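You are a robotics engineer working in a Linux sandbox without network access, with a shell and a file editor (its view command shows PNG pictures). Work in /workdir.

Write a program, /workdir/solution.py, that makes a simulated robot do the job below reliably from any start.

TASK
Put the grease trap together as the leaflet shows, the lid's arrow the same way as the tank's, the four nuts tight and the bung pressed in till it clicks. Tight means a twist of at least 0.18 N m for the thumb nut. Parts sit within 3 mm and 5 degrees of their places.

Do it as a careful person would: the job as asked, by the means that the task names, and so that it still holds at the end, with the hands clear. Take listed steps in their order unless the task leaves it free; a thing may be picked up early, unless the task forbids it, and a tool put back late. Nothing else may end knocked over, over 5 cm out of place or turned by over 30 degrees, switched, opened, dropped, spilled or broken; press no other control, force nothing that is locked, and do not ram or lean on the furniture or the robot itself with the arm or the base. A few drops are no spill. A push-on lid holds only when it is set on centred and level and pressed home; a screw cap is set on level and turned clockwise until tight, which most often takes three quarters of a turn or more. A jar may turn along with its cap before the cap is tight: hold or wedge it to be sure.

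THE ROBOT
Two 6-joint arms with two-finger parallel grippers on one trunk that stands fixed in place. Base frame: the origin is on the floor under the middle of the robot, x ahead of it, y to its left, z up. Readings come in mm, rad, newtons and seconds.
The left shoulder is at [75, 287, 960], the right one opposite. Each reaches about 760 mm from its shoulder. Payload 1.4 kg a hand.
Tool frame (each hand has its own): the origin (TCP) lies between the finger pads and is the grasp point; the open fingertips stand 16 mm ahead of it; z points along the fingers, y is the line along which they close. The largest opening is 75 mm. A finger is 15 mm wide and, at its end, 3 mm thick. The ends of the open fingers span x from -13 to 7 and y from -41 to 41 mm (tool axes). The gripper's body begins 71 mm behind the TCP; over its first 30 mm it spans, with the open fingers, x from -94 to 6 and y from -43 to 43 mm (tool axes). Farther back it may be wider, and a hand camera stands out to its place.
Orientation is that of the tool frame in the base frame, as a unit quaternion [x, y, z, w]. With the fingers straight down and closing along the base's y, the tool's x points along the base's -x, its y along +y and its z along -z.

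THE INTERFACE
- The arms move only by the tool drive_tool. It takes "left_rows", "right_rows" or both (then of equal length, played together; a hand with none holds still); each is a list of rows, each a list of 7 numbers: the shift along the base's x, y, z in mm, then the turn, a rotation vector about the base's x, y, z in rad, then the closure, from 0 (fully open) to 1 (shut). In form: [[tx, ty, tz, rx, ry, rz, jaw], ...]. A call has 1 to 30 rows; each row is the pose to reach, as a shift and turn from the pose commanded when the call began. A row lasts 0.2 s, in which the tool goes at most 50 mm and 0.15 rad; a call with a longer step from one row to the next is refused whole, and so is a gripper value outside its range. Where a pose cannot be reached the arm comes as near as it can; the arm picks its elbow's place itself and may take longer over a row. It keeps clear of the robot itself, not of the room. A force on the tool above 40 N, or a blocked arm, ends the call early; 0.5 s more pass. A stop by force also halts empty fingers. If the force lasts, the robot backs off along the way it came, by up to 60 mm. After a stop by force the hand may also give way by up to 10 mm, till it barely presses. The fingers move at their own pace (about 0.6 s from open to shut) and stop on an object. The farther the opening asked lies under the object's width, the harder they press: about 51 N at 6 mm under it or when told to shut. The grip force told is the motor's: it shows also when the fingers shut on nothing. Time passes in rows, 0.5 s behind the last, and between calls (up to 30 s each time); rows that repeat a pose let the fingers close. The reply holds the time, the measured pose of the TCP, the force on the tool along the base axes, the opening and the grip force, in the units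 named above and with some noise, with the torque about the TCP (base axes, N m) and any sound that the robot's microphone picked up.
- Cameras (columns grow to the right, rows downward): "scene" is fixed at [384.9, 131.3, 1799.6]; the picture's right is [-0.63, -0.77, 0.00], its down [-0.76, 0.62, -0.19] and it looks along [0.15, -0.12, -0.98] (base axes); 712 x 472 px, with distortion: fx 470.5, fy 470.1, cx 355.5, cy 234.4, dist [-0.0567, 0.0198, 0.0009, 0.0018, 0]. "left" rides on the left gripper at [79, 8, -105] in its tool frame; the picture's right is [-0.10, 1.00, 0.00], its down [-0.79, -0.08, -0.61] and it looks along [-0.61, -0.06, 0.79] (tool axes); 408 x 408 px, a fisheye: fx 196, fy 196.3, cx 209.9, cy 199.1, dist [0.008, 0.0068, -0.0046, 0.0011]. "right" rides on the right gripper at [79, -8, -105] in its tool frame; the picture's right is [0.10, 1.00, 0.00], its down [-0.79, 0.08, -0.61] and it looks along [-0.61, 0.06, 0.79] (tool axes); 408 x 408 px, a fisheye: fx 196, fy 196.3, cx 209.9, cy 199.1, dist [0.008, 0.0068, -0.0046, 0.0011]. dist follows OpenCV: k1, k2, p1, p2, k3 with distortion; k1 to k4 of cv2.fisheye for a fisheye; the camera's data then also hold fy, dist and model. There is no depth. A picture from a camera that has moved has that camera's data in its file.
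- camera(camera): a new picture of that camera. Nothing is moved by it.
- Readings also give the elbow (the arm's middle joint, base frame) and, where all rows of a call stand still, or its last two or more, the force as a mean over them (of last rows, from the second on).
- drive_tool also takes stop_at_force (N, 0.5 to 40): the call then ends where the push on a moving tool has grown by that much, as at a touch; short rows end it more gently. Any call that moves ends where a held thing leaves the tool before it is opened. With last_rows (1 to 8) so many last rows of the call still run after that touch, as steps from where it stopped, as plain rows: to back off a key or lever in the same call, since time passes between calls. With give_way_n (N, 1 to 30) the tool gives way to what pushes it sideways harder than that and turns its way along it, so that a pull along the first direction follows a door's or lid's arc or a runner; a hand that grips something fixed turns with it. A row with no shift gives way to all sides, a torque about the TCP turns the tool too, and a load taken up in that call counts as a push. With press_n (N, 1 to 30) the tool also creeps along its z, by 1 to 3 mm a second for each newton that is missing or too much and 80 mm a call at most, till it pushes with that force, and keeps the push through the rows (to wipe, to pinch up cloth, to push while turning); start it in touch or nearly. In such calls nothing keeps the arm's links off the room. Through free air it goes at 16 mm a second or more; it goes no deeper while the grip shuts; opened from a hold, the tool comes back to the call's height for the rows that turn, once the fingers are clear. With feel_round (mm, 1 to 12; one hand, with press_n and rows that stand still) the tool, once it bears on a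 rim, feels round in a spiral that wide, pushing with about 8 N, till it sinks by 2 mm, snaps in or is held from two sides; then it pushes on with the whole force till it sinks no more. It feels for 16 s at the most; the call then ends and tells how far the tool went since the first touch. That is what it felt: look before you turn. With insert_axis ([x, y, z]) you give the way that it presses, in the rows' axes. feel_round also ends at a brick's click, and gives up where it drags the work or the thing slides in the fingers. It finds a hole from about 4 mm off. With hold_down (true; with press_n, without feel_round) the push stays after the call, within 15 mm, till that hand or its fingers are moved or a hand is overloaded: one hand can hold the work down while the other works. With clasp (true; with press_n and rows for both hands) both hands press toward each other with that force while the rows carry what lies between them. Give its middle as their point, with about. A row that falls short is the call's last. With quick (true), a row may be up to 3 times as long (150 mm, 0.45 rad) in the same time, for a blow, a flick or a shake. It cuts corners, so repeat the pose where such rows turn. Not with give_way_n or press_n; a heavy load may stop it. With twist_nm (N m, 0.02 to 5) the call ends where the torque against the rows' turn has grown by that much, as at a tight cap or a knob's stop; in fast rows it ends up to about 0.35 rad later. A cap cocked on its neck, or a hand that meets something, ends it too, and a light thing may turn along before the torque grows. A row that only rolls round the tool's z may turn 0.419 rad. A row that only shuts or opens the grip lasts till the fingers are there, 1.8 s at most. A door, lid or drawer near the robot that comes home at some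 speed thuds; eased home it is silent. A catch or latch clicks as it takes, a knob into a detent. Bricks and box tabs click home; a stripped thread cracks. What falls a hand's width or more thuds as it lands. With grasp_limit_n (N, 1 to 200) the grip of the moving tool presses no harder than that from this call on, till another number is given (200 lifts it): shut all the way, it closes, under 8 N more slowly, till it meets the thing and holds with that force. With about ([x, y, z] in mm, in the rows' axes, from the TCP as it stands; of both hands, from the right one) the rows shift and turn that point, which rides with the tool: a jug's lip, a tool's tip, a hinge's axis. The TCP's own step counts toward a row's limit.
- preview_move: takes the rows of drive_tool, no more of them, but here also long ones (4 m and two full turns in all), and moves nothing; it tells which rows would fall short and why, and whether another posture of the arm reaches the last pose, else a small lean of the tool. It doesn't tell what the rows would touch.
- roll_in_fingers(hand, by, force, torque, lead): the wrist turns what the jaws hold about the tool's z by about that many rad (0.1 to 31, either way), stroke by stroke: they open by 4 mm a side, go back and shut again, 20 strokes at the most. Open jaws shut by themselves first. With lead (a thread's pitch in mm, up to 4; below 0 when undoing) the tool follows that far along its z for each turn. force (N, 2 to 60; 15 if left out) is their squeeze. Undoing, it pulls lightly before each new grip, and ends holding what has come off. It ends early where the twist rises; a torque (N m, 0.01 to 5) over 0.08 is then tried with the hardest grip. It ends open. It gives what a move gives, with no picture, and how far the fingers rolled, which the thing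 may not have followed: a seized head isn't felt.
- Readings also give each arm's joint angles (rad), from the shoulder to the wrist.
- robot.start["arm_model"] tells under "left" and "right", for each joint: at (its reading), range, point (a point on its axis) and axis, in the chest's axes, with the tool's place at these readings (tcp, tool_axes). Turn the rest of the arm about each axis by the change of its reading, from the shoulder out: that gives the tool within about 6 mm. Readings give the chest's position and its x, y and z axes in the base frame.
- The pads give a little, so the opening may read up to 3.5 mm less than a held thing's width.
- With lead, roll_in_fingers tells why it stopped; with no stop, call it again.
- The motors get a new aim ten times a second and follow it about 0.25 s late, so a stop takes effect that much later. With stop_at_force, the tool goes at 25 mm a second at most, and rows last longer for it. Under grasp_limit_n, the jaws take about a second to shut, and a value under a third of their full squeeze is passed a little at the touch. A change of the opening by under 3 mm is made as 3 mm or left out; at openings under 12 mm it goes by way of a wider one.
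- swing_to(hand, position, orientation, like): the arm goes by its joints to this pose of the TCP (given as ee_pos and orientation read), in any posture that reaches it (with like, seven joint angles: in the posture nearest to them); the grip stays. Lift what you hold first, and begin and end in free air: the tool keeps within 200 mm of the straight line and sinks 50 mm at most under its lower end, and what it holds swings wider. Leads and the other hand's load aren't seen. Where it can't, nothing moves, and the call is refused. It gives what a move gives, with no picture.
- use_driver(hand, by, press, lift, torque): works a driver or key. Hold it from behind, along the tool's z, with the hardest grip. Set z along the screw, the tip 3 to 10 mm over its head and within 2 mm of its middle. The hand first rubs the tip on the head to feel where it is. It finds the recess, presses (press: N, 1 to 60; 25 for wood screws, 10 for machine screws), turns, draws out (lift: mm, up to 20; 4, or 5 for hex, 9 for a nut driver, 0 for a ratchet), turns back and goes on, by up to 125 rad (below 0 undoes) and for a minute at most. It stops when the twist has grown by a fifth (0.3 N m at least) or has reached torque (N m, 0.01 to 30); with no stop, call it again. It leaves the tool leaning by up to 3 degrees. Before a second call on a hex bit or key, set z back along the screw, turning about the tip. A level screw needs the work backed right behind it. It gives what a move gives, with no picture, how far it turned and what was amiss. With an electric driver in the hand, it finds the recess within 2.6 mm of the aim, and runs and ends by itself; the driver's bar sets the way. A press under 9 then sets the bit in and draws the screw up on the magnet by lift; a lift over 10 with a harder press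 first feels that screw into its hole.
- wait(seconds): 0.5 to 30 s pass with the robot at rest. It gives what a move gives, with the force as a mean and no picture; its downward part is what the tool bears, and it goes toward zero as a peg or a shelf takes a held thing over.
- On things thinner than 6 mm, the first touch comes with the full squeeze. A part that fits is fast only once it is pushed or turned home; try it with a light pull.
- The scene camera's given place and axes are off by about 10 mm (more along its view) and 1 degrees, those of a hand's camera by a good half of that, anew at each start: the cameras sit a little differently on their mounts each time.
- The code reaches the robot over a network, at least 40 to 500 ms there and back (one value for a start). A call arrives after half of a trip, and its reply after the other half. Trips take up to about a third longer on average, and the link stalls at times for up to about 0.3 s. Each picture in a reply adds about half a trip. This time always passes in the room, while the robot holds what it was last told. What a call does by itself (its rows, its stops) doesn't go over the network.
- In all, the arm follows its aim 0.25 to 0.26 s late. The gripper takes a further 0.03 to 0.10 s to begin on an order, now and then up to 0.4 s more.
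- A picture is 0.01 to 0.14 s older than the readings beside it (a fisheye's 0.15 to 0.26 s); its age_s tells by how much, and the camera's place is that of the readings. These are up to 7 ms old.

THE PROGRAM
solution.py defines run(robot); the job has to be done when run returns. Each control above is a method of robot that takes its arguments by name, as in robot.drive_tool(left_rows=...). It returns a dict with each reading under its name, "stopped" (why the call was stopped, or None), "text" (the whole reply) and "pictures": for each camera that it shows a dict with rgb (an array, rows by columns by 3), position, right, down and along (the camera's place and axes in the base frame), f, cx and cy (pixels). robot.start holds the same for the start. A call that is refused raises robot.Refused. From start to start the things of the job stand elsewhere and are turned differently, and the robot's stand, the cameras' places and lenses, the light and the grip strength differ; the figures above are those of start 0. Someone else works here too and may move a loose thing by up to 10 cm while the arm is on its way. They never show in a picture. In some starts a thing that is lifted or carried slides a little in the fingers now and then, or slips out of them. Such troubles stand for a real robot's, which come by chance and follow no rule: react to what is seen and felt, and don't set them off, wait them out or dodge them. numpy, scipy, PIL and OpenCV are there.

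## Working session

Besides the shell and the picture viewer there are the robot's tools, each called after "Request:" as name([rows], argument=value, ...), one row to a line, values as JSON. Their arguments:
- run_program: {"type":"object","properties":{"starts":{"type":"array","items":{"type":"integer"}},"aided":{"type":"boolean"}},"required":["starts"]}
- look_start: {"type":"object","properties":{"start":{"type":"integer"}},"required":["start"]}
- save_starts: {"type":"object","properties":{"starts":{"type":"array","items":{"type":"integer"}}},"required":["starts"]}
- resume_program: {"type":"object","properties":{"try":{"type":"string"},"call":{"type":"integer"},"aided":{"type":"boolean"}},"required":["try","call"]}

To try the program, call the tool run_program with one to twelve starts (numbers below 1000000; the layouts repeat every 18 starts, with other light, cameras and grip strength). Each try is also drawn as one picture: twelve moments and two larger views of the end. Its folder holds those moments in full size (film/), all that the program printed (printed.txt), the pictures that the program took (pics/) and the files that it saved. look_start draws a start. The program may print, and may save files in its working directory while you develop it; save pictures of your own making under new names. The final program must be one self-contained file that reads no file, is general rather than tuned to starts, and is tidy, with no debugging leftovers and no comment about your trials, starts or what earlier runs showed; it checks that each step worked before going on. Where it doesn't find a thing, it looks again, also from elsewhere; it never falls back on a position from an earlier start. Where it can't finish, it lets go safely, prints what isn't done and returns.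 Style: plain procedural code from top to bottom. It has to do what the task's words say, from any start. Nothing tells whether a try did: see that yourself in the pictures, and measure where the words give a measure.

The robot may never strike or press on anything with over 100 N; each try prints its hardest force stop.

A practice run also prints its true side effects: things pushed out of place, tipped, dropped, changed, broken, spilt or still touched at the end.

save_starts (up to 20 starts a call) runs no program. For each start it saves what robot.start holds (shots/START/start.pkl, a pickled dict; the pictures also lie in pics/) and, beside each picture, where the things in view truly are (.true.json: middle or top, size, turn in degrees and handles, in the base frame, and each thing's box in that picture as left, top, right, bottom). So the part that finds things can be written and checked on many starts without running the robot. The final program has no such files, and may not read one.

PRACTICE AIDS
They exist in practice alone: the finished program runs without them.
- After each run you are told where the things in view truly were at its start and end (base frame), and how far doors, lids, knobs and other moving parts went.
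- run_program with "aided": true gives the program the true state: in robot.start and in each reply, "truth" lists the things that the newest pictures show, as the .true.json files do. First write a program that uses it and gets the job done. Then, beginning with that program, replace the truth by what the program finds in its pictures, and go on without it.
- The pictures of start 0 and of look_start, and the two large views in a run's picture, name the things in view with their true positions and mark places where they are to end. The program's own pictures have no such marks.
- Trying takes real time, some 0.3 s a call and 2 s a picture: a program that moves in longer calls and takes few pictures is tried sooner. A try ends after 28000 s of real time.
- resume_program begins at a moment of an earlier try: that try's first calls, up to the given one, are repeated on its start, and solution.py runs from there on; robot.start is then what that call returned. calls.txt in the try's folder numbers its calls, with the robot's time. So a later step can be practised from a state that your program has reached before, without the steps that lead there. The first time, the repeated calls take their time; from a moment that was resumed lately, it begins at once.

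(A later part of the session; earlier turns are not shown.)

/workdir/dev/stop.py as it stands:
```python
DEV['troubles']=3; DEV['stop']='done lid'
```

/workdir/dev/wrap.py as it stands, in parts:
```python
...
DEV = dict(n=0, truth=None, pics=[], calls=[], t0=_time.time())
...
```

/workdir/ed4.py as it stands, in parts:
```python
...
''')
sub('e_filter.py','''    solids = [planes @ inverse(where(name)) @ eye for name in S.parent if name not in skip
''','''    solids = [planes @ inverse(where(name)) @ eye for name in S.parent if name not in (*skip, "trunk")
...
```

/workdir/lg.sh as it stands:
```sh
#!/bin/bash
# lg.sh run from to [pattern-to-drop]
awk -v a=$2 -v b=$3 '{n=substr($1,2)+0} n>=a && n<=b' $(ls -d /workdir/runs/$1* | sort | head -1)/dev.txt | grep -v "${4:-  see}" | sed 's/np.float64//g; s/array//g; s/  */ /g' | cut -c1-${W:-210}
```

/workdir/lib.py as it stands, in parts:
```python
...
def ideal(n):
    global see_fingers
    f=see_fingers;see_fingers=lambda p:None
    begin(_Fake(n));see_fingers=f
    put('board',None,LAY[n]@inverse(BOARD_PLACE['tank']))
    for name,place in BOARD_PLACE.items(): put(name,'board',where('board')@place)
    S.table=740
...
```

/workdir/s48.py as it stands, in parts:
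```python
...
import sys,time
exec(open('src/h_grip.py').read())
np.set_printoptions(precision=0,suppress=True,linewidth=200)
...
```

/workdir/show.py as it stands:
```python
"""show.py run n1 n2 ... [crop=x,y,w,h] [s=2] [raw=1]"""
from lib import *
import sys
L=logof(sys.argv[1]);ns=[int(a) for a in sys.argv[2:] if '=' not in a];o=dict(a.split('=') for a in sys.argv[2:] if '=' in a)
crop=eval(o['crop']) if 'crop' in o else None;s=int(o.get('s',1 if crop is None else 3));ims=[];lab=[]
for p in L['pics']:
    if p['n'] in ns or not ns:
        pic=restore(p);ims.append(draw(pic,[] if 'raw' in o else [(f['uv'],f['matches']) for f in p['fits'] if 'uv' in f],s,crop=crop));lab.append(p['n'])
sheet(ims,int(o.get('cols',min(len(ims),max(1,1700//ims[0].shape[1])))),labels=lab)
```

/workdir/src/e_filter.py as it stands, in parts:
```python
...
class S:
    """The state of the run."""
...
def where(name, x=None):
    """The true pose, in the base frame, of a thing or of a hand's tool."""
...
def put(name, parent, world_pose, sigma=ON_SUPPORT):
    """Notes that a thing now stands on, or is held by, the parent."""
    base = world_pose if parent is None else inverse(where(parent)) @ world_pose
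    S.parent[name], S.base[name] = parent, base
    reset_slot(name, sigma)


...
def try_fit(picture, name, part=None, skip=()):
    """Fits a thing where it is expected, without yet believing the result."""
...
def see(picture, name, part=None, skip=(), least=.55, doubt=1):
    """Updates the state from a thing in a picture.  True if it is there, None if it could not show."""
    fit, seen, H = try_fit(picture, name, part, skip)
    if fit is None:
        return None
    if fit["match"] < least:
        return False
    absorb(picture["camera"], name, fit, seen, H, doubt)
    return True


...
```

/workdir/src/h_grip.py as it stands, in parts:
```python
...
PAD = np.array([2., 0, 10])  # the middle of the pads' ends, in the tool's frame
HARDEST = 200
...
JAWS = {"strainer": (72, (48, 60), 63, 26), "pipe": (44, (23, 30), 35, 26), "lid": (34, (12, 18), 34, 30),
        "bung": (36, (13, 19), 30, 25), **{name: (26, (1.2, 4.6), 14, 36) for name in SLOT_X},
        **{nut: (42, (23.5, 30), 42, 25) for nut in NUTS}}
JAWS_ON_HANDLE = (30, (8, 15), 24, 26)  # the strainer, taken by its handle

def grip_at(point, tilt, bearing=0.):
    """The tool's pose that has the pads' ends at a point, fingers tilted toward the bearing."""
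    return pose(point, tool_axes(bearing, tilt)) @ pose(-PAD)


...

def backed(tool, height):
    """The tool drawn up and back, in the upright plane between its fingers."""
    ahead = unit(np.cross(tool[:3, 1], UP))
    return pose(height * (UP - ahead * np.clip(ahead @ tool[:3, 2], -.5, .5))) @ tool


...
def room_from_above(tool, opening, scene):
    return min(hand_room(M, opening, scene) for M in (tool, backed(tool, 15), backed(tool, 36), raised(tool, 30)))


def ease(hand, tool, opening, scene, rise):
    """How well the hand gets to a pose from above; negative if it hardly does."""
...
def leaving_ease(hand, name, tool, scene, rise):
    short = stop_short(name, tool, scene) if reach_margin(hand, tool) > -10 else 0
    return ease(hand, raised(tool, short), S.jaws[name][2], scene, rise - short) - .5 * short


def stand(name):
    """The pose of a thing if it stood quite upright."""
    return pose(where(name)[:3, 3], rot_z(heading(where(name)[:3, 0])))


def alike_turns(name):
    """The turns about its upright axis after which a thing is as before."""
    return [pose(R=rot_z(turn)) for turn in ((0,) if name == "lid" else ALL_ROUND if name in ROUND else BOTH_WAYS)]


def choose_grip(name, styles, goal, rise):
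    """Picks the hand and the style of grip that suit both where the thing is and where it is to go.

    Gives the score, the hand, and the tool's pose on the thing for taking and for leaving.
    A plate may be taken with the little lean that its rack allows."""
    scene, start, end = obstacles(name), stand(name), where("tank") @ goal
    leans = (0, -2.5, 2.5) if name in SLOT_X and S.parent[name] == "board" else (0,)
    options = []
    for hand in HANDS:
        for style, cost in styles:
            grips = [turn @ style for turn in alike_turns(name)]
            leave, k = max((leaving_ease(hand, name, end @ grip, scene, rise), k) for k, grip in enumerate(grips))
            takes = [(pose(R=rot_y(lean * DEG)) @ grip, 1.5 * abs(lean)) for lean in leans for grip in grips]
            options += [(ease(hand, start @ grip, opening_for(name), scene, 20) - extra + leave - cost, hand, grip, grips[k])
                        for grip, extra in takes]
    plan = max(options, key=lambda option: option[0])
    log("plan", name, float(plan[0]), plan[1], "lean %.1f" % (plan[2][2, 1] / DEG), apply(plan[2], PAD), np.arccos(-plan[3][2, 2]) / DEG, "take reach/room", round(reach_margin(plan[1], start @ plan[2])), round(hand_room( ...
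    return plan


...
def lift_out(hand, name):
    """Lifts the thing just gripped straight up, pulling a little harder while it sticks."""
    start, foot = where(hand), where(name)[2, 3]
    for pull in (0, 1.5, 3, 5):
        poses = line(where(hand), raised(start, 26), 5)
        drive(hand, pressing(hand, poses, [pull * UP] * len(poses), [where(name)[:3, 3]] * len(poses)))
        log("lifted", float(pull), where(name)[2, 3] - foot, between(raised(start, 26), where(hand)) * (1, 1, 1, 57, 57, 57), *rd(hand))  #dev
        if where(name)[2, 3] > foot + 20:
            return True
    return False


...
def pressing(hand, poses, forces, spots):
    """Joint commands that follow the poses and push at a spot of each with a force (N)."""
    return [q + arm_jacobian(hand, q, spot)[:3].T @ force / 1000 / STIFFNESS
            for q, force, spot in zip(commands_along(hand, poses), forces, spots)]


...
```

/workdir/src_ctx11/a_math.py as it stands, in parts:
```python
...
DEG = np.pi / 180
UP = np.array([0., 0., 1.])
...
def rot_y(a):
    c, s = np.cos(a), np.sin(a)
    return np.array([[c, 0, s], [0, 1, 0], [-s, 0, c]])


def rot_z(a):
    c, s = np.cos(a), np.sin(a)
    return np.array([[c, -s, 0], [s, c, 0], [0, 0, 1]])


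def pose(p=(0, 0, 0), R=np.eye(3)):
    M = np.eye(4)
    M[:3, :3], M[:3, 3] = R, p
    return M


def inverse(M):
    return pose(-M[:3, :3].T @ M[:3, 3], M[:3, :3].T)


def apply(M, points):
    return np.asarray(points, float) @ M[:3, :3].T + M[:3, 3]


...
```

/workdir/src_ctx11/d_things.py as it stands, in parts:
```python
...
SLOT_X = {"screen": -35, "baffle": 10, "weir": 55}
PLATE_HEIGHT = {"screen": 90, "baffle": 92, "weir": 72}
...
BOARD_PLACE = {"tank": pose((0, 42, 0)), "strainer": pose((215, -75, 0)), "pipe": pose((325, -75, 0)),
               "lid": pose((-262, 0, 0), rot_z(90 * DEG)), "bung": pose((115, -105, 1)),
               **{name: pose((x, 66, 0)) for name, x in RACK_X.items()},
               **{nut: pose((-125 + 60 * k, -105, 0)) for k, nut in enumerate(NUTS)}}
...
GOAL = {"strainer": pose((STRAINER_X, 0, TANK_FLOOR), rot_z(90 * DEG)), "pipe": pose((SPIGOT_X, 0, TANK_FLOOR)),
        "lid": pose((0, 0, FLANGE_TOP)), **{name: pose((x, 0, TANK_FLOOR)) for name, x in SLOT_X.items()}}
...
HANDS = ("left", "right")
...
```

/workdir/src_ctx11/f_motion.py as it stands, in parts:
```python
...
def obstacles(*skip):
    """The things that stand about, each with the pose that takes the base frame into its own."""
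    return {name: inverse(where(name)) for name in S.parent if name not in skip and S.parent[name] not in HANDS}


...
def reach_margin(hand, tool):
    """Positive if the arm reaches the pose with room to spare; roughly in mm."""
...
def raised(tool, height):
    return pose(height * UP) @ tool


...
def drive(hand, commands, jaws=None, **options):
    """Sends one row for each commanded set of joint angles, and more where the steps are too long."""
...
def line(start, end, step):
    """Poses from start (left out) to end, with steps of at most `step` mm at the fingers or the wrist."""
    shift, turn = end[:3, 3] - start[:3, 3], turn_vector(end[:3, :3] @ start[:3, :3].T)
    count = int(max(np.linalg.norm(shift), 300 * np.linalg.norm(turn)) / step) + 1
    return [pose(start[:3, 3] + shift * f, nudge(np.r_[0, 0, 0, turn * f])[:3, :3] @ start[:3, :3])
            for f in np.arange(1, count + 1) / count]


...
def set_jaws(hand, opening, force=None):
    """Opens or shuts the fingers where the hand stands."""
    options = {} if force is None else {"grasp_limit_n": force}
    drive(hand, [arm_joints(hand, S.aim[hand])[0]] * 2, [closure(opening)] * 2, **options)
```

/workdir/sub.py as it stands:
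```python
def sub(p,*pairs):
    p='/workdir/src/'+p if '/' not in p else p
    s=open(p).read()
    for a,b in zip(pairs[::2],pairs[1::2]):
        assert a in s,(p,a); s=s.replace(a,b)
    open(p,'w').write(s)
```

```bash
cd /workdir && W=170 ./lg.sh 051_start137 224 262 "  load\|^ " | cut -c1-150 | grep -v "^$" | head -34; grep -n "def _Proxy\|class _Proxy" -A30 dev/wrap.py | grep -n "truth" ; python3 show.py 049_start137 227 230 236 240 cols=4
```

```text
[225] far 0 498.74
[227] see left board True 124 0.85 [ 0.2 0.4 0.3 0.1 -0. 0. ]
[227] see left board None [0. 0. 0. 0. 0. 0.]
[227] see left tank True 107 0.85 [ 0.2 -0.2 -0. -0. -0. 0. ]
[231] plan lid 13.07 left lean 0.0 [-12.5 0. 16. ] 25.00 take reach/room 118 8.30 short 0 leave reach/room [41, 29] 15.30
[233] see left board True 782 0.85 [-0.2 -0.1 -0.6 -0. 0.1 0. ]
[233] see left board True 98 0.86 [-0.1 -0. 0.3 -0.1 -0.1 0. ]
[233] see left tank True 209 0.81 [ 0.2 0.1 -0.3 0. 0. -0. ]
[233] see left lid True 385 0.90 [-0.1 -0.4 0.8 0.2 -0.1 0. ]
[235] see left board True 635 0.86 [ 0. 0.2 0.2 0. -0. 0. ]
[235] see left board True 106 0.88 [ 0. -0.3 0.2 -0. -0. 0. ]
[235] see left tank True 114 0.81 [-0.1 0.1 -0.1 0. 0. 0. ]
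[235] see left lid True 370 0.90 [ 0.2 0.1 0.3 0. -0. 0. ]
[237] truth lid [-261.7 -44.4 0. ] yaw 90.00 tilt 0 | belief [-262.9 -43.9 -0. ] yaw 90.3 tilt 0.1
[239] see left board True 468 0.87 [ 0. -0.4 -0. -0. 0. -0. ]
[239] see left board True 75 0.84 [ 0.3 0.1 0.3 0.1 -0. -0.1]
[239] see left tank True 60 0.85 [-0.2 -0.1 -0.3 -0. 0. 0. ]
[239] see left lid True 331 0.89 [-0.2 0.1 0.1 -0. -0. -0. ]
[239] closing in [-0.7 -0.3 0.3 -0. -0.1 0.1] F [0.5 0. 0.6] T [2. 7. 4.] open 33.70 grip 0.00 lag [ -5.5 12. -11.8 -4.7 -7.7 -5.1]
[239] closed in [-0.7 -0.3 0.3 -0. -0.1 0.1]
[239] == round lid t=406 real=181
[240] shut F [-1.7 -0.8 -0.2] T [ 5. -7. -1.] open 15.70 grip 56.60 lag [-4.5 6.4 -8.1 -4.9 -8.5 -6.6]
[241] lifted 0.00 27.55 [-2.5 -1.3 -0.4 0.2 -0.6 0.1] F [-0.5 0.3 -5.3] T [ 0. -1. -1.] open 15.70 grip 56.00 lag [ -0.9 -10.2 -11. 15.2 -3. -2.7]
[243] see left board True 199 0.83 [ 0.2 0.2 0.1 0. -0. -0. ]
[243] see left board None [0. 0. 0. 0. 0. 0.]
[243] see left lid True 308 0.87 [-0.4 -0.2 0.8 -0.1 -0.2 -0.1]
[243] truth lid [-258.6 -43.5 42. ] yaw 90.00 tilt 2 | belief [-260.9 -44.3 41.6] yaw 90.1 tilt 1.6
[243] == took lid t=411 real=185
[245] see left board True 123 0.89 [ 0.7 -0.2 0.2 -0. -0.1 -0. ]
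[245] see left board None [0. 0. 0. 0. 0. 0.]
[245] see left tank True 110 0.89 [-0. -0.1 0. -0. -0. 0. ]
[246] see left tank True 109 0.89 [-0.1 0.1 0. 0. 0. 0. ]
[246] truth lid [ 1.6 -65.2 147. ] yaw 0.00 tilt 0 | belief [ 1.1 -67. 147.9] yaw -0.2 tilt 0.0
[249] see left tank None [0. 0. 0. 0. 0. 0.]
7:14-            if out.get('truth') and name == 'camera': DEV['truth'] = out['truth']
9:16-                DEV['pics'].append(dict(n=DEV['n'], cam=k['camera'], pic={a: b for a, b in out['pictures'][k['camera']].items() if a != 'rgb'}, png=cv2.imencode('.png', out['pictures'][k['camera']]['rgb'])[1], state=_state(), truth=out.get('truth'), fits=[], note=DEV.get('note')))
11:18-                DEV['calls'].append(dict(n=DEV['n'], name=name, k=k, out={a: b for a, b in out.items() if a not in ('pictures', 'truth')}, note=DEV.get('note')))
```

View /workdir/v/a.png

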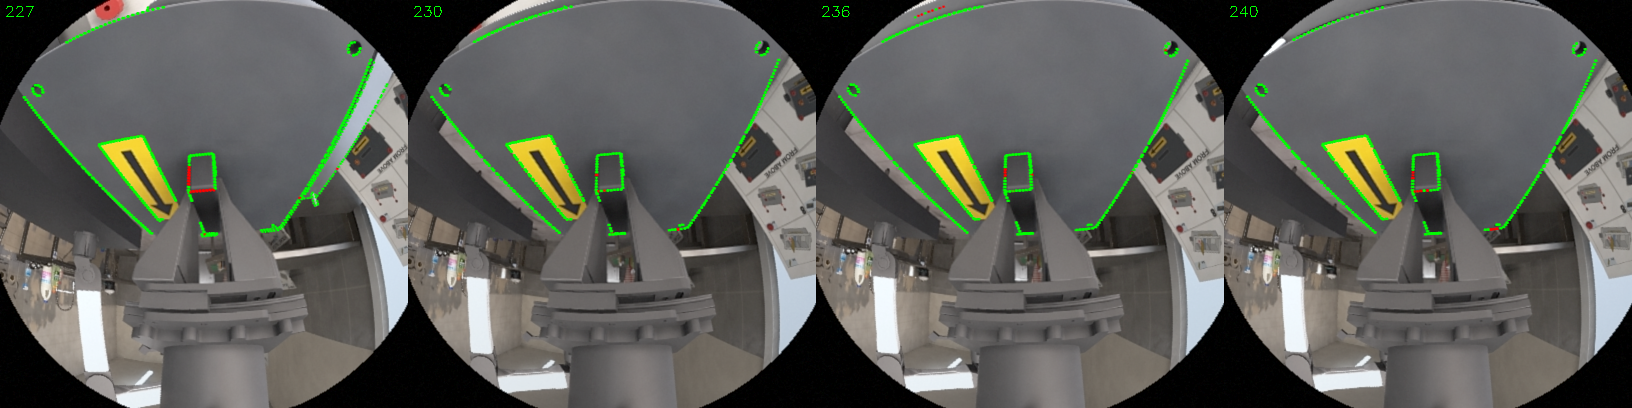

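```bash
cd /workdir && W=170 ./lg.sh 051_start137 249 262 "  load\|^ " | cut -c1-150 | grep -v "^$" | head -24; python3 - <<'E'
from sub import sub
sub('e_filter.py','''    """Updates the state from a thing in a picture.  True if it is there, None if it could not show."""
    fit, seen, H = try_fit(picture, name, part, skip)
    if fit is None:
        return None
''','''    """Updates the state from a thing in a picture.  True if it is there, None if too little of it could show."""
    fit, seen, H = try_fit(picture, name, part, skip)
    if fit is None or name == "tank" and S.parent["lid"] in HANDS and fit["count"] < 45:
        return None
''')
E
cat lib.py | head -40; ls runs/049_start140/*.pkl | head -8
```

```text
[249] see left tank None [0. 0. 0. 0. 0. 0.]
[249] truth lid [ 3.2 2.8 147. ] yaw 0.00 tilt 3 | belief [ 1.4 1. 146.9] yaw -0.3 tilt 3.1
[251] depths [ -3. -9.5 -17.8 -11.3] [ 0.2 0.4 142.4] tilt [-1.7 3.2]
[253] see left tank True 14 0.89 [-0.9 0. -0.2 -0. 0.1 -0. ]
[253] truth lid [ 0.1 1. 133. ] yaw 0.00 tilt 4 | belief [ 0. -0.5 134.3] yaw 0.0 tilt 4.3
[253] depths [ 6. -0.5 -10.7 -4.2] [ 0.5 -1.6 134.3] tilt [-1.7 4. ]
[255] see left tank True 33 0.79 [-0.1 0.4 -0.2 -0.1 -0.1 0.4]
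[255] truth lid [ -0.9 1.1 125. ] yaw 0.00 tilt 5 | belief [ -0.8 -1.3 126. ] yaw -0.4 tilt 4.7
[255] depths [13.2 10.8 -1.2 1.2] [ -0.7 -2.6 126. ] tilt [-0.6 4.7]
[257] see left tank True 16 0.77 [-0. -1.6 -0.2 -0.1 -0. -0.1]
[257] truth lid [ 0.1 1. 120. ] yaw 0.00 tilt 3 | belief [ -0.2 0.2 120.8] yaw -0.3 tilt 2.6
[257] depths [13.5 15.4 8.9 7. ] [ -0.4 -0.5 120.8] tilt [0.5 2.5]
[259] see left tank False 49 0.69 [0. 0. 0. 0. 0. 0.]
[259] see left tank True 47 0.67 [-1.4 1.6 0.4 0.1 -0. 0.1]
[259] truth lid [ 1.1 0.9 113. ] yaw 0.00 tilt 0 | belief [ 0.6 0. 113.8] yaw -0.1 tilt 0.2
[259] [18.8 17.9 17.6 18.5]
[262] see left tank True 52 0.75 [ 0.5 -1.3 -0.8 -0.2 -0. -0.1]
[262] see left lid True 333 0.86 [-0.2 -0.3 0.1 0.7 0.5 -0.2]
[262] truth lid [ 1.1 0.9 113. ] yaw 0.00 tilt 0 | belief [ 0.6 -0.4 113.9] yaw -0.2 tilt 0.6
[262] left True [ 0.6 -0.1 0.6]
[262] == done lid t=456 real=227
[262] EXC Traceback (most recent call last):
[262] end real=227
import glob as _g, sys as _s
for _f in sorted(_g.glob('/workdir/src/[a-y]_*.py')): exec(compile(open(_f).read(),_f,'exec'))
from tl import load,sheet,rundir
def draw(pic,items,s=2,gamma=.75,crop=None):
    im=cv2.resize((255*(pic['rgb']/255.)**gamma).astype(np.uint8),None,fx=s,fy=s,interpolation=cv2.INTER_CUBIC)
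    for uv,col in items:
        for i,p in enumerate(uv):
            c=col if isinstance(col,tuple) else ((0,255,0) if col[i]>.5 else (255,0,0))
            cv2.circle(im,tuple(int(v*16) for v in (p+.5)*s-.5),10 if s<4 else 16,c,-1,cv2.LINE_AA,4)
    if crop: im=im[crop[1]*s:(crop[1]+crop[3])*s,crop[0]*s:(crop[0]+crop[2])*s]
    return im
def truth_pose(l,name,k=0,z=752.):
    t=[t for t in l['truth'] if name in t['name']][k]
    return pose(t['centre'][:2]+[z],rot_z(t['yaw']*DEG))
def adj(M):
    R,p=M[:3,:3],M[:3,3];A=np.zeros((6,6));A[:3,:3]=A[3:,3:]=R;A[:3,3:]=np.cross(p,R.T).T;return A
def ortho(pic,M,o,ex,ey,w,h,s):
    a,b=np.meshgrid(np.arange(0,w,1/s),np.arange(0,h,1/s))
    P=np.array(o)+a[...,None]*np.array(ex)+b[...,None]*np.array(ey)
    uv=project(pic,apply(M,P)).astype(np.float32)
    return cv2.remap(pic['rgb'],uv[...,0],uv[...,1],cv2.INTER_CUBIC)
import pickle
from tl import plot
def logof(d): return pickle.load(open(sorted(_g.glob('/workdir/runs/%s*'%d))[0]+'/log.pkl','rb'))
def restore(p):
    for k,v in pickle.loads(pickle.dumps(p['state'])).items(): setattr(S,k,v)
    pic=dict(p['pic']);pic['rgb']=cv2.imdecode(p['png'],1);pic['camera']=p['cam'];return pic
class _Fake:
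    def __init__(s,n): s.start=pickle.load(open('/workdir/shots/%d/start.pkl'%n,'rb'))
LAY=pickle.load(open('/workdir/lay.pkl','rb'))
def ideal(n):
    global see_fingers
    f=see_fingers;see_fingers=lambda p:None
    begin(_Fake(n));see_fingers=f
    put('board',None,LAY[n]@inverse(BOARD_PLACE['tank']))
    for name,place in BOARD_PLACE.items(): put(name,'board',where('board')@place)
    S.table=740
def log(*a): print(*[('%.2f'%x) if isinstance(x,float) else x for x in a])
def tell(*a): pass
def wrap(a): return (a + np.pi) % (2 * np.pi) - np.pi
runs/049_start140/ck_0.pkl
runs/049_start140/ck_137.pkl
runs/049_start140/ck_147.pkl
runs/049_start140/ck_151.pkl
runs/049_start140/ck_168.pkl
runs/049_start140/ck_179.pkl
runs/049_start140/ck_183.pkl
runs/049_start140/ck_207.pkl
```

```bash
cd /workdir && cat > s62.py <<'E'
from lib import *
import time
name='screen'
def setup(x,y,yaw):
    ideal(14)
    put('board',None,pose((x,y,752),rot_z(yaw*DEG))@inverse(BOARD_PLACE['tank']))
    for n,place in BOARD_PLACE.items(): put(n,'board',where('board')@place)
styles=[(grip_at((0, y, PLATE_HEIGHT[name] - depth), tilt * DEG, 90 * DEG), .05 * tilt - .15 * y - .4 * depth,(tilt,y,depth))
              for tilt in range(16, 77, 4) for y in (0, -15, -30, -42, -50) for depth in (15, 21)]
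for lay in [(462,369,-41),(472,393,-37),(480,400,-37),(495,410,-37)]:
    setup(*lay);scene=obstacles(name);start=stand(name);end=where('tank')@GOAL[name]
    print('layout',lay,start[:3,3].round())
    res=[]
    for hand in HANDS:
        for st,cost,lab in styles:
            grips=[t@st for t in alike_turns(name)]
            leave=max(leaving_ease(hand,name,end@g,scene,105) for g in grips)
            for g in grips:
                p=apply(g,PAD)
                for lean in (0,-2.5,2.5):
                    for yaw in (0,-5,5,-10,10,-15,15):
                        G=pose(R=rot_y(lean*DEG))@pose(p,rot_z(yaw*DEG))@pose(-p)@g
                        e=ease(hand,start@G,26,scene,20)
                        if e>-100: res.append((e+leave-cost-1.5*abs(lean),abs(yaw),hand,lab,lean,yaw,round(reach_margin(hand,start@G)),round(room_from_above(start@G,26,scene),1)))
    for a in (0,5,10,15):
        r=[x for x in res if x[1]==a]
        if r: b=max(r); print('  ',a,round(b[0],1),*b[2:])
E
time python3 s62.py
```

```text
layout (462, 369, -41) [697. 197. 752.]
   0 -13.6 left (72, -42, 15) -2.5 0 13 5.5
   5 -6.4 left (72, -42, 15) 0 -5 25 4.5
   10 -4.9 left (60, -42, 15) 0 -10 16 6.2
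   15 -3.0 left (60, -42, 15) 0 -15 31 4.4
layout (472, 393, -37) [718. 238. 752.]
   0 -33.1 left (76, -50, 15) -2.5 0 5 2.5
   5 -11.0 left (72, -42, 15) 0 -5 9 4.5
   10 -7.8 left (72, -42, 15) 0 -10 26 3.6
   15 -5.5 left (60, -42, 15) 0 -15 15 4.4
layout (480, 400, -37) [726. 245. 752.]
   0 -43.1 left (76, -50, 15) -2.5 0 2 2.5
   5 -12.9 left (72, -42, 15) -2.5 -5 14 4.5
   10 -7.6 left (72, -42, 15) 0 -10 22 3.6
   15 -7.0 left (60, -42, 15) 0 -15 10 4.4
layout (495, 410, -37) [741. 255. 752.]
   0 -70.0 left (76, -50, 15) -2.5 0 -6 2.5
   5 -21.3 left (72, -42, 15) -2.5 -5 4 4.5
   10 -10.9 left (72, -42, 15) 0 -10 12 3.6
   15 -10.7 left (60, -42, 15) -2.5 -15 10 4.4
real	0m24.579s
user	0m24.761s
sys	0m0.020s
```

```bash
cd /workdir && python3 - <<'E'
from sub import sub
sub('h_grip.py','''def backed(tool, height):''','''def askew(grip, lean, skew):
    """The grip on a plate, leaned about the plate's foot and turned about the upright through the pads."""
    pads = apply(grip, PAD)
    return pose(R=rot_y(lean * DEG)) @ pose(pads, rot_z(skew * DEG)) @ pose(-pads) @ grip


def backed(tool, height):''','''    A plate may be taken with the little lean that its rack allows."""''','''    To gain reach, a plate in its rack may be taken a little askew; it lines up with the pads as it comes out."""''',
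'''    leans = (0, -2.5, 2.5) if name in SLOT_X and S.parent[name] == "board" else (0,)
''','''    slants = [(0, 0)] + RACK_PLAY * (name in SLOT_X and S.parent[name] == "board")
    slants = DEV.get('slants', slants) if name == 'screen' else slants  #dev
''','''            takes = [(pose(R=rot_y(lean * DEG)) @ grip, 1.5 * abs(lean)) for lean in leans for grip in grips]
''','''            takes = [(askew(grip, *slant), 1.5 * abs(sum(slant))) for slant in slants for grip in grips]
''','''JAWS_ON_HANDLE = (30''','''RACK_PLAY = [(-2.5, 0), (2.5, 0), (0, -5), (0, 5), (0, -10), (0, 10)]  # lean and skew, in degrees
JAWS_ON_HANDLE = (30''','''"lean %.1f" % (plan[2][2, 1] / DEG), ''','''"lean %.1f skew %.1f" % (plan[2][2, 1] / DEG, plan[2][1, 1] / DEG * (name in SLOT_X)), ''')
E
echo "DEV['troubles']=3; DEV['stop']='done screen'; DEV['slants']=[(0,-10),(0,10)]" > dev/stop.py; python3 build.py dev/stop.py
```

```text
(no output)
```

Request:
run_program(starts=[140,122], aided=true)

```text
start 140: the program ran to its end; ended at 63 s after 45 calls; force stops 0; side effects: gt screen is still touched; picture: runs/052_start140/film.png
truly, at the start (base frame, mm): grease trap tank middle [472.0, 393.0, 818.0], turned -37.0 degrees; perforated screen middle [719.0, 240.0, 797.0], turned -37.0 degrees; arched baffle middle [638.0, 299.0, 798.0], turned -37.0 degrees; low weir middle [679.0, 270.0, 788.0], turned -37.0 degrees; crumb strainer middle [575.0, 171.0, 798.0], turned 53.0 degrees; outlet pipe middle [663.0, 106.0, 792.0], turned -37.0 degrees; trap lid middle [236.0, 516.0, 768.0], turned 53.0 degrees; thumb nut middle [284.0, 350.0, 761.0], turned -37.0 degrees; thumb nut middle [332.0, 314.0, 761.0], turned -37.0 degrees; thumb nut middle [380.0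, 278.0, 761.0], turned -37.0 degrees; thumb nut middle [428.0, 242.0, 761.0], turned -37.0 degrees; inspection bung middle [476.0, 207.0, 765.0], turned -37.0 degrees; white parts board middle [447.0, 360.0, 754.0], turned -37.0 degrees; tart middle [200.0, 741.0, 754.0], turned -168.0 degrees; grease trap leaflet middle [646.0, 622.0, 873.0], turned -40.0 degrees
truly, at the end (base frame, mm): grease trap tank middle [472.0, 393.0, 818.0], turned -37.0 degrees; perforated screen middle [719.0, 240.0, 797.0], turned -37.0 degrees; arched baffle middle [638.0, 299.0, 798.0], turned -37.0 degrees; low weir middle [679.0, 270.0, 788.0], turned -37.0 degrees; crumb strainer middle [575.0, 171.0, 798.0], turned 53.0 degrees; outlet pipe middle [663.0, 106.0, 792.0], turned -37.0 degrees; trap lid middle [236.0, 516.0, 768.0], turned 53.0 degrees; thumb nut middle [284.0, 350.0, 761.0], turned -37.0 degrees; thumb nut middle [332.0, 314.0, 761.0], turned -37.0 degrees; thumb nut middle [428.0, 242.0, 761.0], turned -37.0 degrees; inspection bung middle [476.0, 207.0, 765.0], turned -37.0 degrees; white parts board middle [447.0, 360.0, 754.0], turned -37.0 degrees; grease trap leaflet middle [646.0, 622.0, 873.0], turned -40.0 degrees
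screen: the screen is not in the fingers
screen: the screen is not in the fingers
screen: the screen is not in the fingers
EXC SystemExit()

start 122: the program ran to its end; ended at 82 s after 56 calls; force stops 0; side effects: gt screen is still touched; picture: runs/052_start122/film.png
truly, at the start (base frame, mm): grease trap tank middle [472.0, 393.0, 818.0], turned -37.0 degrees; perforated screen middle [719.0, 240.0, 797.0], turned -37.0 degrees; arched baffle middle [638.0, 299.0, 798.0], turned -37.0 degrees; low weir middle [679.0, 270.0, 788.0], turned -37.0 degrees; crumb strainer middle [575.0, 171.0, 798.0], turned 53.0 degrees; outlet pipe middle [663.0, 106.0, 792.0], turned -37.0 degrees; trap lid middle [236.0, 516.0, 768.0], turned 53.0 degrees; thumb nut middle [284.0, 350.0, 761.0], turned -37.0 degrees; thumb nut middle [332.0, 314.0, 761.0], turned -37.0 degrees; thumb nut middle [380.0, 278.0, 761.0], turned -37.0 degrees; thumb nut middle [428.0, 242.0, 761.0], turned -37.0 degrees; inspection bung middle [476.0, 207.0, 765.0], turned -37.0 degrees; white parts board middle [447.0, 360.0, 754.0], turned -37.0 degrees
truly, at the end (base frame, mm): grease trap tank middle [472.0, 393.0, 818.0], turned -37.0 degrees; perforated screen middle [719.0, 241.0, 797.0], turned -37.0 degrees; arched baffle middle [638.0, 299.0, 798.0], turned -37.0 degrees; low weir middle [679.0, 270.0, 788.0], turned -37.0 degrees; crumb strainer middle [575.0, 171.0, 798.0], turned 53.0 degrees; outlet pipe middle [663.0, 106.0, 792.0], turned -37.0 degrees; trap lid middle [236.0, 516.0, 768.0], turned 53.0 degrees; thumb nut middle [284.0, 350.0, 761.0], turned -37.0 degrees; thumb nut middle [332.0, 314.0, 761.0], turned -37.0 degrees; thumb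 nut middle [428.0, 242.0, 761.0], turned -37.0 degrees; inspection bung middle [476.0, 207.0, 765.0], turned -37.0 degrees; white parts board middle [447.0, 360.0, 754.0], turned -37.0 degrees; grease trap leaflet middle [646.0, 622.0, 873.0], turned -40.0 degrees
screen: the screen is not in the fingers
screen: the screen is not in the fingers
screen: the screen is not in the fingers
EXC SystemExit()
```

```bash
cd /workdir && W=200 ./lg.sh 052_start140 0 62 "  see\|  load\|^ " | grep -v "^$" | head -24;  W=200 ./lg.sh 052_start122 0 62 "  see\|  load\|^ " | grep "plan\|shut\|closed"
```

```text
[0] == done finding the kit t=0 real=2
[0] far 0 432.43
[0] == done bringing the tank within reach t=0 real=2
[0] plan screen -22.75 left lean 0.0 skew 9.9 [ 0. -42. 75.] 72.00 take reach/room 24 3.60 short 24 leave reach/room [63, 95] -0.90
[4] plan screen -26.16 left lean 0.0 skew 9.9 [ 0. -42. 75.] 72.00 take reach/room 16 3.30 short 24 leave reach/room [72, 98] -0.90
[6] crept 1.96
[12] truth screen [289.3 26.5 0. ] yaw 0.00 tilt 0 | belief [291.3 24.1 -0.2] yaw -0.3 tilt 0.3
[14] closing in [-2.9 -0.5 -2.1 0.1 -0.2 -0.2] F [-4.2 1.9 1.2] T [ 2. -2. 5.] open 25.80 grip 0.00 lag [ -6. 19. -11.8 -6.8 -9.8 -6.5]
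[17] closing in [ 0.6 0. -0. 0.2 0.3 0.4] F [-3.5 0.9 0.6] T [ 2. -4. 2.] open 25.80 grip 0.00 lag [ -4.9 9.8 2.2 -2.8 -13.9 -1.5]
[17] closed in [ 0.6 0. -0. 0.2 0.3 0.4]
[17] == round screen t=27 real=22
[18] shut F [-3.1 -1.1 -0.3] T [ -9. 19. 119.] open 5.50 grip 54.00 lag [ -4.8 8.9 1. -6. -23.4 -36.6]
[18] TROUBLE screen the screen is not in the fingers
[18] == trouble screen t=29 real=23
[20] plan screen -26.14 left lean 0.0 skew 9.9 [ 0. -42. 75.] 72.00 take reach/room 16 3.30 short 24 leave reach/room [73, 96] -0.90
[26] truth screen [289.3 26.5 0. ] yaw 0.00 tilt 0 | belief [291.6 24.7 -0.4] yaw -0.6 tilt 0.2
[28] closing in [-4.6 -0.3 -1.3 0.1 -0.5 -0.5] F [-4.1 1.2 2.1] T [-1. 3. 6.] open 26.50 grip 0.10 lag [ -5.3 24.1 -23.9 6.6 -12.6 -4. ]
[30] closing in [-0. -0.4 -0.3 0.2 -0.2 -0.3] F [ 0.2 -1.1 1.4] T [1. 2. 0.] open 26.50 grip 0.10 lag [ -4.6 23.8 -19. 8.8 -13. -3.7]
[30] closed in [-0. -0.4 -0.3 0.2 -0.2 -0.3]
[30] == round screen t=43 real=34
[31] shut F [-2. -2.2 -0.2] T [-20. 23. 123.] open 5.60 grip 53.80 lag [ -5.3 24.6 -20.6 2. -20.6 -27.9]
[31] TROUBLE screen the screen is not in the fingers
[31] == trouble screen t=45 real=35
[33] plan screen -27.80 left lean 0.0 skew 9.9 [ -0. -42. 75.] 68.00 take reach/room 7 4.10 short 22 leave reach/room [83, 106] -0.90
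[0] plan screen -22.53 left lean 0.0 skew 9.9 [ -0. -42. 75.] 68.00 take reach/room 22 4.60 short 22 leave reach/room [67, 109] -0.90
[4] plan screen -24.80 left lean 0.0 skew 9.9 [ 0. -42. 75.] 72.00 take reach/room 13 3.90 short 24 leave reach/room [74, 95] -0.90
[18] closed in [-0.9 0.2 0.7 0.1 0.3 -0.1]
[19] shut F [-3.6 -1.2 -0.2] T [-19. 22. 123.] open 5.20 grip 54.40 lag [ -5.7 9.7 0.5 -11.7 -26. -40. ]
[21] plan screen -26.01 left lean 0.0 skew 9.9 [ 0. -42. 75.] 72.00 take reach/room 12 3.70 short 24 leave reach/room [75, 96] -0.90
[38] closed in [-1.2 -0. -0.3 0.4 0.6 -0.2]
[39] shut F [-4.3 -0.3 0. ] T [-19. 17. 119.] open 5.50 grip 53.80 lag [ -2.6 14.5 -1.4 -5.5 -18.9 -40.6]
[41] plan screen -27.26 left lean 0.0 skew 9.9 [ 0. -42. 75.] 72.00 take reach/room 13 3.30 short 24 leave reach/room [75, 95] -0.90
[55] closed in [-0.3 0.3 0.3 -0.2 0.1 -0.1]
[56] shut F [-1.6 -1.7 0.3] T [-14. 26. 124.] open 5.20 grip 54.00 lag [ -2.9 12. 0.4 -10.2 -20.4 -38.4]
```

```bash
cd /workdir && python3 - <<'E'
from sub import sub
sub('h_grip.py','(26, (1.2, 4.6), 14, 36)','(26, (1.2, 7), 14, 36)')
E
python3 build.py dev/stop.py
```

```text
(no output)
```

Request:
run_program(starts=[140,122], aided=true)

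```text
start 140: the program ran to its end; ended at 85 s after 63 calls; force stops 0; side effects: none; picture: runs/053_start140/film.png
truly, at the start (base frame, mm): grease trap tank middle [472.0, 393.0, 818.0], turned -37.0 degrees; perforated screen middle [719.0, 240.0, 797.0], turned -37.0 degrees; arched baffle middle [638.0, 299.0, 798.0], turned -37.0 degrees; low weir middle [679.0, 270.0, 788.0], turned -37.0 degrees; crumb strainer middle [575.0, 171.0, 798.0], turned 53.0 degrees; outlet pipe middle [663.0, 106.0, 792.0], turned -37.0 degrees; trap lid middle [236.0, 516.0, 768.0], turned 53.0 degrees; thumb nut middle [284.0, 350.0, 761.0], turned -37.0 degrees; thumb nut middle [332.0, 314.0, 761.0], turned -37.0 degrees; thumb nut middle [380.0, 278.0, 761.0], turned -37.0 degrees; thumb nut middle [428.0, 242.0, 761.0], turned -37.0 degrees; inspection bung middle [476.0, 207.0, 765.0], turned -37.0 degrees; white parts board middle [447.0, 360.0, 754.0], turned -37.0 degrees; tart middle [200.0, 741.0, 754.0], turned -168.0 degrees; grease trap leaflet middle [646.0, 622.0, 873.0], turned -40.0 degrees
truly, at the end (base frame, mm): grease trap tank middle [472.0, 393.0, 818.0], turned -37.0 degrees; perforated screen middle [717.0, 242.0, 797.0], turned -37.0 degrees; arched baffle middle [638.0, 299.0, 798.0], turned -37.0 degrees; low weir middle [679.0, 269.0, 788.0], turned -37.0 degrees; crumb strainer middle [574.0, 171.0, 798.0], turned 53.0 degrees; outlet pipe middle [663.0, 106.0, 792.0], turned -37.0 degrees; trap lid middle [236.0, 516.0, 768.0], turned 53.0 degrees; thumb nut middle [332.0, 314.0, 761.0], turned -37.0 degrees; thumb nut middle [380.0, 278.0, 761.0], turned -37.0 degrees; thumb nut middle [428.0, 243.0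, 761.0], turned -37.0 degrees; inspection bung middle [476.0, 207.0, 765.0], turned -37.0 degrees; white parts board middle [447.0, 360.0, 754.0], turned -37.0 degrees; grease trap leaflet middle [646.0, 622.0, 873.0], turned -40.0 degrees
screen: the screen does not come up
screen: the screen does not come up
screen: the screen was not where it was thought to be
EXC SystemExit()

start 122: the program ran to its end; ended at 100 s after 62 calls; force stops 0; side effects: gt screen is still touched; picture: runs/053_start122/film.png
truly, at the start (base frame, mm): grease trap tank middle [472.0, 393.0, 818.0], turned -37.0 degrees; perforated screen middle [719.0, 240.0, 797.0], turned -37.0 degrees; arched baffle middle [638.0, 299.0, 798.0], turned -37.0 degrees; low weir middle [679.0, 270.0, 788.0], turned -37.0 degrees; crumb strainer middle [575.0, 171.0, 798.0], turned 53.0 degrees; outlet pipe middle [663.0, 106.0, 792.0], turned -37.0 degrees; trap lid middle [236.0, 516.0, 768.0], turned 53.0 degrees; thumb nut middle [284.0, 350.0, 761.0], turned -37.0 degrees; thumb nut middle [332.0, 314.0, 761.0], turned -37.0 degrees; thumb nut middle [380.0, 278.0, 761.0], turned -37.0 degrees; thumb nut middle [428.0, 242.0, 761.0], turned -37.0 degrees; inspection bung middle [476.0, 207.0, 765.0], turned -37.0 degrees; white parts board middle [447.0, 360.0, 754.0], turned -37.0 degrees
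truly, at the end (base frame, mm): grease trap tank middle [472.0, 393.0, 818.0], turned -37.0 degrees; perforated screen middle [718.0, 242.0, 800.0], turned -37.0 degrees; arched baffle middle [638.0, 299.0, 798.0], turned -37.0 degrees; low weir middle [678.0, 270.0, 788.0], turned -37.0 degrees; crumb strainer middle [574.0, 171.0, 798.0], turned 53.0 degrees; outlet pipe middle [663.0, 106.0, 792.0], turned -37.0 degrees; trap lid middle [236.0, 516.0, 768.0], turned 53.0 degrees; thumb nut middle [284.0, 350.0, 761.0], turned -37.0 degrees; thumb nut middle [332.0, 314.0, 761.0], turned -37.0 degrees; thumb nut middle [428.0, 243.0, 761.0], turned -37.0 degrees; inspection bung middle [476.0, 207.0, 765.0], turned -37.0 degrees; white parts board middle [446.0, 360.0, 754.0], turned -37.0 degrees; grease trap leaflet middle [646.0, 622.0, 873.0], turned -40.0 degrees
screen: the screen does not come up
screen: the screen does not come up
screen: the screen does not come up
EXC SystemExit()
```

```bash
cd /workdir && W=200 ./lg.sh 053_start140 16 64 "  load\|^ \|see left board\|see left tank" | grep -v "^$" | head -50
```

```text
[19] see left screen None [0. 0. 0. 0. 0. 0.]
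[19] closing in [ 0.7 -1.1 -0.6 0.1 0.1 0. ] F [ 1.6 -0.8 0.3] T [3. 2. 4.] open 25.80 grip 0.10 lag [ 5.2 12.5 -8.3 7.5 -5.1 3.7]
[21] see left screen None [0. 0. 0. 0. 0. 0.]
[21] closing in [ 1. 0. -0.6 -0.3 0. 0.3] F [-0.8 0.7 0.7] T [-2. 4. -7.] open 25.80 grip 0.00 lag [ 4.1 7.8 -3.1 -0.4 5.2 1.9]
[21] closed in [ 1. 0. -0.6 -0.3 0. 0.3]
[21] == round screen t=29 real=21
[22] shut F [ 0.7 -0.6 0.6] T [-23. 23. 110.] open 5.20 grip 54.00 lag [ 3.7 8.1 -4.5 2.5 -0.1 -32.9]
[23] lifted 0.00 -0.22 [24.9 2.1 7.3 -0.9 0.3 -1.8] F [ 4.6 -1.6 -8. ] T [-12. -3. 117.] open 4.60 grip 53.70 lag [ -1.9 -56.5 -16.9 30.9 -17.6 -58.2]
[24] lifted 1.50 -0.60 [24.6 4. 8.7 -1.5 0.5 -2.5] F [ 6. -3.3 -7.6] T [-36. 21. 135.] open 4.40 grip 53.80 lag [ 1. -69.6 -14.9 -7.7 -3.7 -81.2]
[25] lifted 3.00 0.30 [23.8 4.7 8.3 -1.5 0.4 -2.8] F [11.9 -5.6 -9.9] T [-39. 18. 135.] open 4.40 grip 54.00 lag [ 5.9 -74.5 -9.6 -25.7 12.9 -86.7]
[26] lifted 5.00 -0.05 [24.1 4.9 8.5 -1.5 0.5 -2.3] F [ 5.5 -2.9 -10.7] T [-41. 29. 135.] open 4.40 grip 54.20 lag [ 6.6 -91.8 -37.1 -51.1 33.8 -81.8]
[26] TROUBLE screen the screen does not come up
[26] == trouble screen t=38 real=29
[28] plan screen -27.47 left lean 0.0 skew 9.9 [ 0. -42. 75.] 72.00 take reach/room 13 3.20 short 24 leave reach/room [77, 94] -0.90
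[30] see left screen True 75 0.83 [ 0.4 -2. -0.9 0. -3.8 -0.1]
[32] see left screen None [0. 0. 0. 0. 0. 0.]
[33] see scene board True 829 0.85 [-0. 0. -0.1 -0. 0. 0. ]
[33] see scene board True 148 0.83 [-0. 0.1 0. 0. 0. 0. ]
[33] see scene tank True 316 0.87 [ 0.1 0.1 -0.1 0. -0. -0. ]
[33] see scene screen True 35 0.70 [-0. 1.6 0. -0. -0.2 0.2]
[35] truth screen [286.5 26.9 0. ] yaw 0.00 tilt 4 | belief [288.1 25. -0.7] yaw -0.5 tilt 4.0
[37] see left screen None [0. 0. 0. 0. 0. 0.]
[37] closing in [-2.6 -1.8 -2.3 0. -0.4 -0.4] F [-3.6 0.5 0.5] T [ 1. -1. 6.] open 26.30 grip 0.10 lag [ -8.6 16. -12.2 -6. -14.6 -9.3]
[42] see left screen None [0. 0. 0. 0. 0. 0.]
[42] closing in [ 0.3 0.1 -0.1 0.2 1. 0.1] F [ 0.4 -0.6 -0.3] T [ 1. -1. -3.] open 26.30 grip 0.00 lag [-4. 5.4 1.3 1.8 -7.5 2. ]
[47] see left screen None [0. 0. 0. 0. 0. 0.]
[47] closing in [ 0.1 0.6 -0.4 -0. 1. 0.4] F [ 0. 0.7 -0.2] T [-1. -3. 2.] open 26.30 grip 0.00 lag [ 3.2 1.3 4.7 2.9 -6.5 -3.7]
[50] closed in [-0.6 -0.3 -1. -0.1 0.8 -0.1]
[50] == round screen t=63 real=44
[51] shut F [ 0.9 -1.1 -0.2] T [-22. 26. 115.] open 5.00 grip 54.00 lag [ 1.3 1.5 1.5 -13.5 -2.8 -32.5]
[52] lifted 0.00 0.89 [22.6 3.6 9.8 -1.1 0.5 -1.6] F [ 3.1 -1.2 -7. ] T [-17. 9. 135.] open 4.60 grip 54.00 lag [ 0.8 -57.2 -7. 16.6 -13. -57.3]
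[53] lifted 1.50 0.54 [23.2 4.8 9.1 -1.5 0.5 -2.6] F [ 2.5 -1.1 -5.5] T [-37. 15. 136.] open 4.30 grip 54.60 lag [ 7.9 -64.6 1.4 -4.8 -2.2 -81.3]
[54] lifted 3.00 3.22 [20.6 5.2 8.1 -1.8 0.6 -2.8] F [ 11.4 -5.4 -11.5] T [-43. 27. 150.] open 4.20 grip 53.90 lag [ 8. -73. -21.9 -40.5 11.9 -92.7]
[55] lifted 5.00 3.21 [20.7 5.7 8.2 -1.9 0.4 -2.9] F [ 3. -0.2 -10.3] T [-41. 32. 135.] open 4.20 grip 53.60 lag [ 7.8 -86.9 -13.6 -79.5 30.7 -93.8]
[55] TROUBLE screen the screen does not come up
[55] == trouble screen t=72 real=52
[57] plan screen -27.70 left lean 0.0 skew 9.9 [ 0. -42. 75.] 72.00 take reach/room 12 3.20 short 24 leave reach/room [76, 93] -0.90
[59] see left screen True 77 0.83 [-0.2 -1.3 -0.7 -0. 0.1 -0.1]
[61] see left screen False 12 0.46 [0. 0. 0. 0. 0. 0.]
[63] see left screen True 84 0.79 [-0. 1.7 0.5 0. 0.2 0.2]
[63] TROUBLE screen the screen was not where it was thought to be
[63] == trouble screen t=85 real=60
[63] EXC Traceback (most recent call last):
[63] end real=60
```

```bash
cd /workdir && python3 - <<'E'
from sub import sub
sub('h_grip.py','''    """Lifts the thing just gripped straight up, pulling a little harder while it sticks."""
    start, foot = where(hand), where(name)[2, 3]
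    for pull in (0, 1.5, 3, 5):
        poses = line(where(hand), raised(start, 26), 5)
        drive(hand, pressing(hand, poses, [pull * UP] * len(poses), [where(name)[:3, 3]] * len(poses)))
''','''    """Lifts the thing just gripped straight up, pulling a little harder while it sticks.

    A plate that lies askew between the pads is held lightly till it is out, or it would bind in its rack."""
    start, foot = where(hand), where(name)[2, 3]
    if name in SLOT_X and S.opening[hand] > 3.6:
        set_jaws(hand, 0, 16)
    for pull in (0, 1.5, 3, 5):
        poses = line(where(hand), raised(start, 26), 5)
        drive(hand, pressing(hand, poses, [pull * UP] * len(poses), [where(name)[:3, 3]] * len(poses)))
''','''        if where(name)[2, 3] > foot + 20:
            return True
''','''        if where(name)[2, 3] > foot + 20:
            set_jaws(hand, 0, HARDEST)
            return True
''')
E
python3 build.py dev/stop.py
```

```text
(no output)
```

Request:
run_program(starts=[140,122], aided=true)

```text
start 140: the program ran to its end; ended at 104 s after 73 calls; force stops 0; side effects: none; picture: runs/054_start140/film.png
truly, at the start (base frame, mm): grease trap tank middle [472.0, 393.0, 818.0], turned -37.0 degrees; perforated screen middle [719.0, 240.0, 797.0], turned -37.0 degrees; arched baffle middle [638.0, 299.0, 798.0], turned -37.0 degrees; low weir middle [679.0, 270.0, 788.0], turned -37.0 degrees; crumb strainer middle [575.0, 171.0, 798.0], turned 53.0 degrees; outlet pipe middle [663.0, 106.0, 792.0], turned -37.0 degrees; trap lid middle [236.0, 516.0, 768.0], turned 53.0 degrees; thumb nut middle [284.0, 350.0, 761.0], turned -37.0 degrees; thumb nut middle [332.0, 314.0, 761.0], turned -37.0 degrees; thumb nut middle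 [380.0, 278.0, 761.0], turned -37.0 degrees; thumb nut middle [428.0, 242.0, 761.0], turned -37.0 degrees; inspection bung middle [476.0, 207.0, 765.0], turned -37.0 degrees; white parts board middle [447.0, 360.0, 754.0], turned -37.0 degrees; tart middle [200.0, 741.0, 754.0], turned -168.0 degrees; grease trap leaflet middle [646.0, 622.0, 873.0], turned -40.0 degrees
truly, at the end (base frame, mm): grease trap tank middle [472.0, 393.0, 818.0], turned -37.0 degrees; perforated screen middle [523.0, 355.0, 866.0], turned 108.0 degrees; arched baffle middle [638.0, 299.0, 798.0], turned -37.0 degrees; low weir middle [679.0, 270.0, 788.0], turned -37.0 degrees; crumb strainer middle [575.0, 172.0, 798.0], turned 54.0 degrees; outlet pipe middle [663.0, 106.0, 792.0], turned -37.0 degrees; trap lid middle [236.0, 516.0, 768.0], turned 53.0 degrees; thumb nut middle [284.0, 350.0, 761.0], turned -37.0 degrees; thumb nut middle [332.0, 314.0, 761.0], turned -37.0 degrees; thumb nut middle [380.0, 278.0, 761.0], turned -37.0 degrees; thumb nut middle [428.0, 242.0, 761.0], turned -37.0 degrees; inspection bung middle [476.0, 207.0, 765.0], turned -37.0 degrees; white parts board middle [447.0, 360.0, 754.0], turned -37.0 degrees; tart middle [200.0, 741.0, 754.0], turned -168.0 degrees
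screen: the screen has shifted in the fingers
screen: the screen is not in the fingers
screen: the screen is not to be seen
EXC SystemExit()

start 122: the program ran to its end; ended at 90 s after 49 calls; force stops 0; side effects: none; picture: runs/054_start122/film.png
truly, at the start (base frame, mm): grease trap tank middle [472.0, 393.0, 818.0], turned -37.0 degrees; perforated screen middle [719.0, 240.0, 797.0], turned -37.0 degrees; arched baffle middle [638.0, 299.0, 798.0], turned -37.0 degrees; low weir middle [679.0, 270.0, 788.0], turned -37.0 degrees; crumb strainer middle [575.0, 171.0, 798.0], turned 53.0 degrees; outlet pipe middle [663.0, 106.0, 792.0], turned -37.0 degrees; trap lid middle [236.0, 516.0, 768.0], turned 53.0 degrees; thumb nut middle [284.0, 350.0, 761.0], turned -37.0 degrees; thumb nut middle [332.0, 314.0, 761.0], turned -37.0 degrees; thumb nut middle [380.0, 278.0, 761.0], turned -37.0 degrees; thumb nut middle [428.0, 242.0, 761.0], turned -37.0 degrees; inspection bung middle [476.0, 207.0, 765.0], turned -37.0 degrees; white parts board middle [447.0, 360.0, 754.0], turned -37.0 degrees
truly, at the end (base frame, mm): grease trap tank middle [472.0, 393.0, 818.0], turned -37.0 degrees; perforated screen middle [444.0, 414.0, 815.0], turned -37.0 degrees; arched baffle middle [638.0, 299.0, 798.0], turned -37.0 degrees; low weir middle [679.0, 269.0, 788.0], turned -37.0 degrees; crumb strainer middle [575.0, 172.0, 798.0], turned 55.0 degrees; outlet pipe middle [663.0, 106.0, 792.0], turned -37.0 degrees; trap lid middle [236.0, 516.0, 768.0], turned 53.0 degrees; thumb nut middle [284.0, 350.0, 761.0], turned -37.0 degrees; thumb nut middle [332.0, 314.0, 761.0], turned -37.0 degrees; thumb nut middle [380.0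, 278.0, 761.0], turned -37.0 degrees; thumb nut middle [428.0, 242.0, 761.0], turned -37.0 degrees; inspection bung middle [476.0, 207.0, 765.0], turned -37.0 degrees; white parts board middle [447.0, 360.0, 754.0], turned -37.0 degrees; grease trap leaflet middle [646.0, 622.0, 873.0], turned -40.0 degrees; tart middle [200.0, 741.0, 754.0], turned -168.0 degrees
EXC SystemExit()
```

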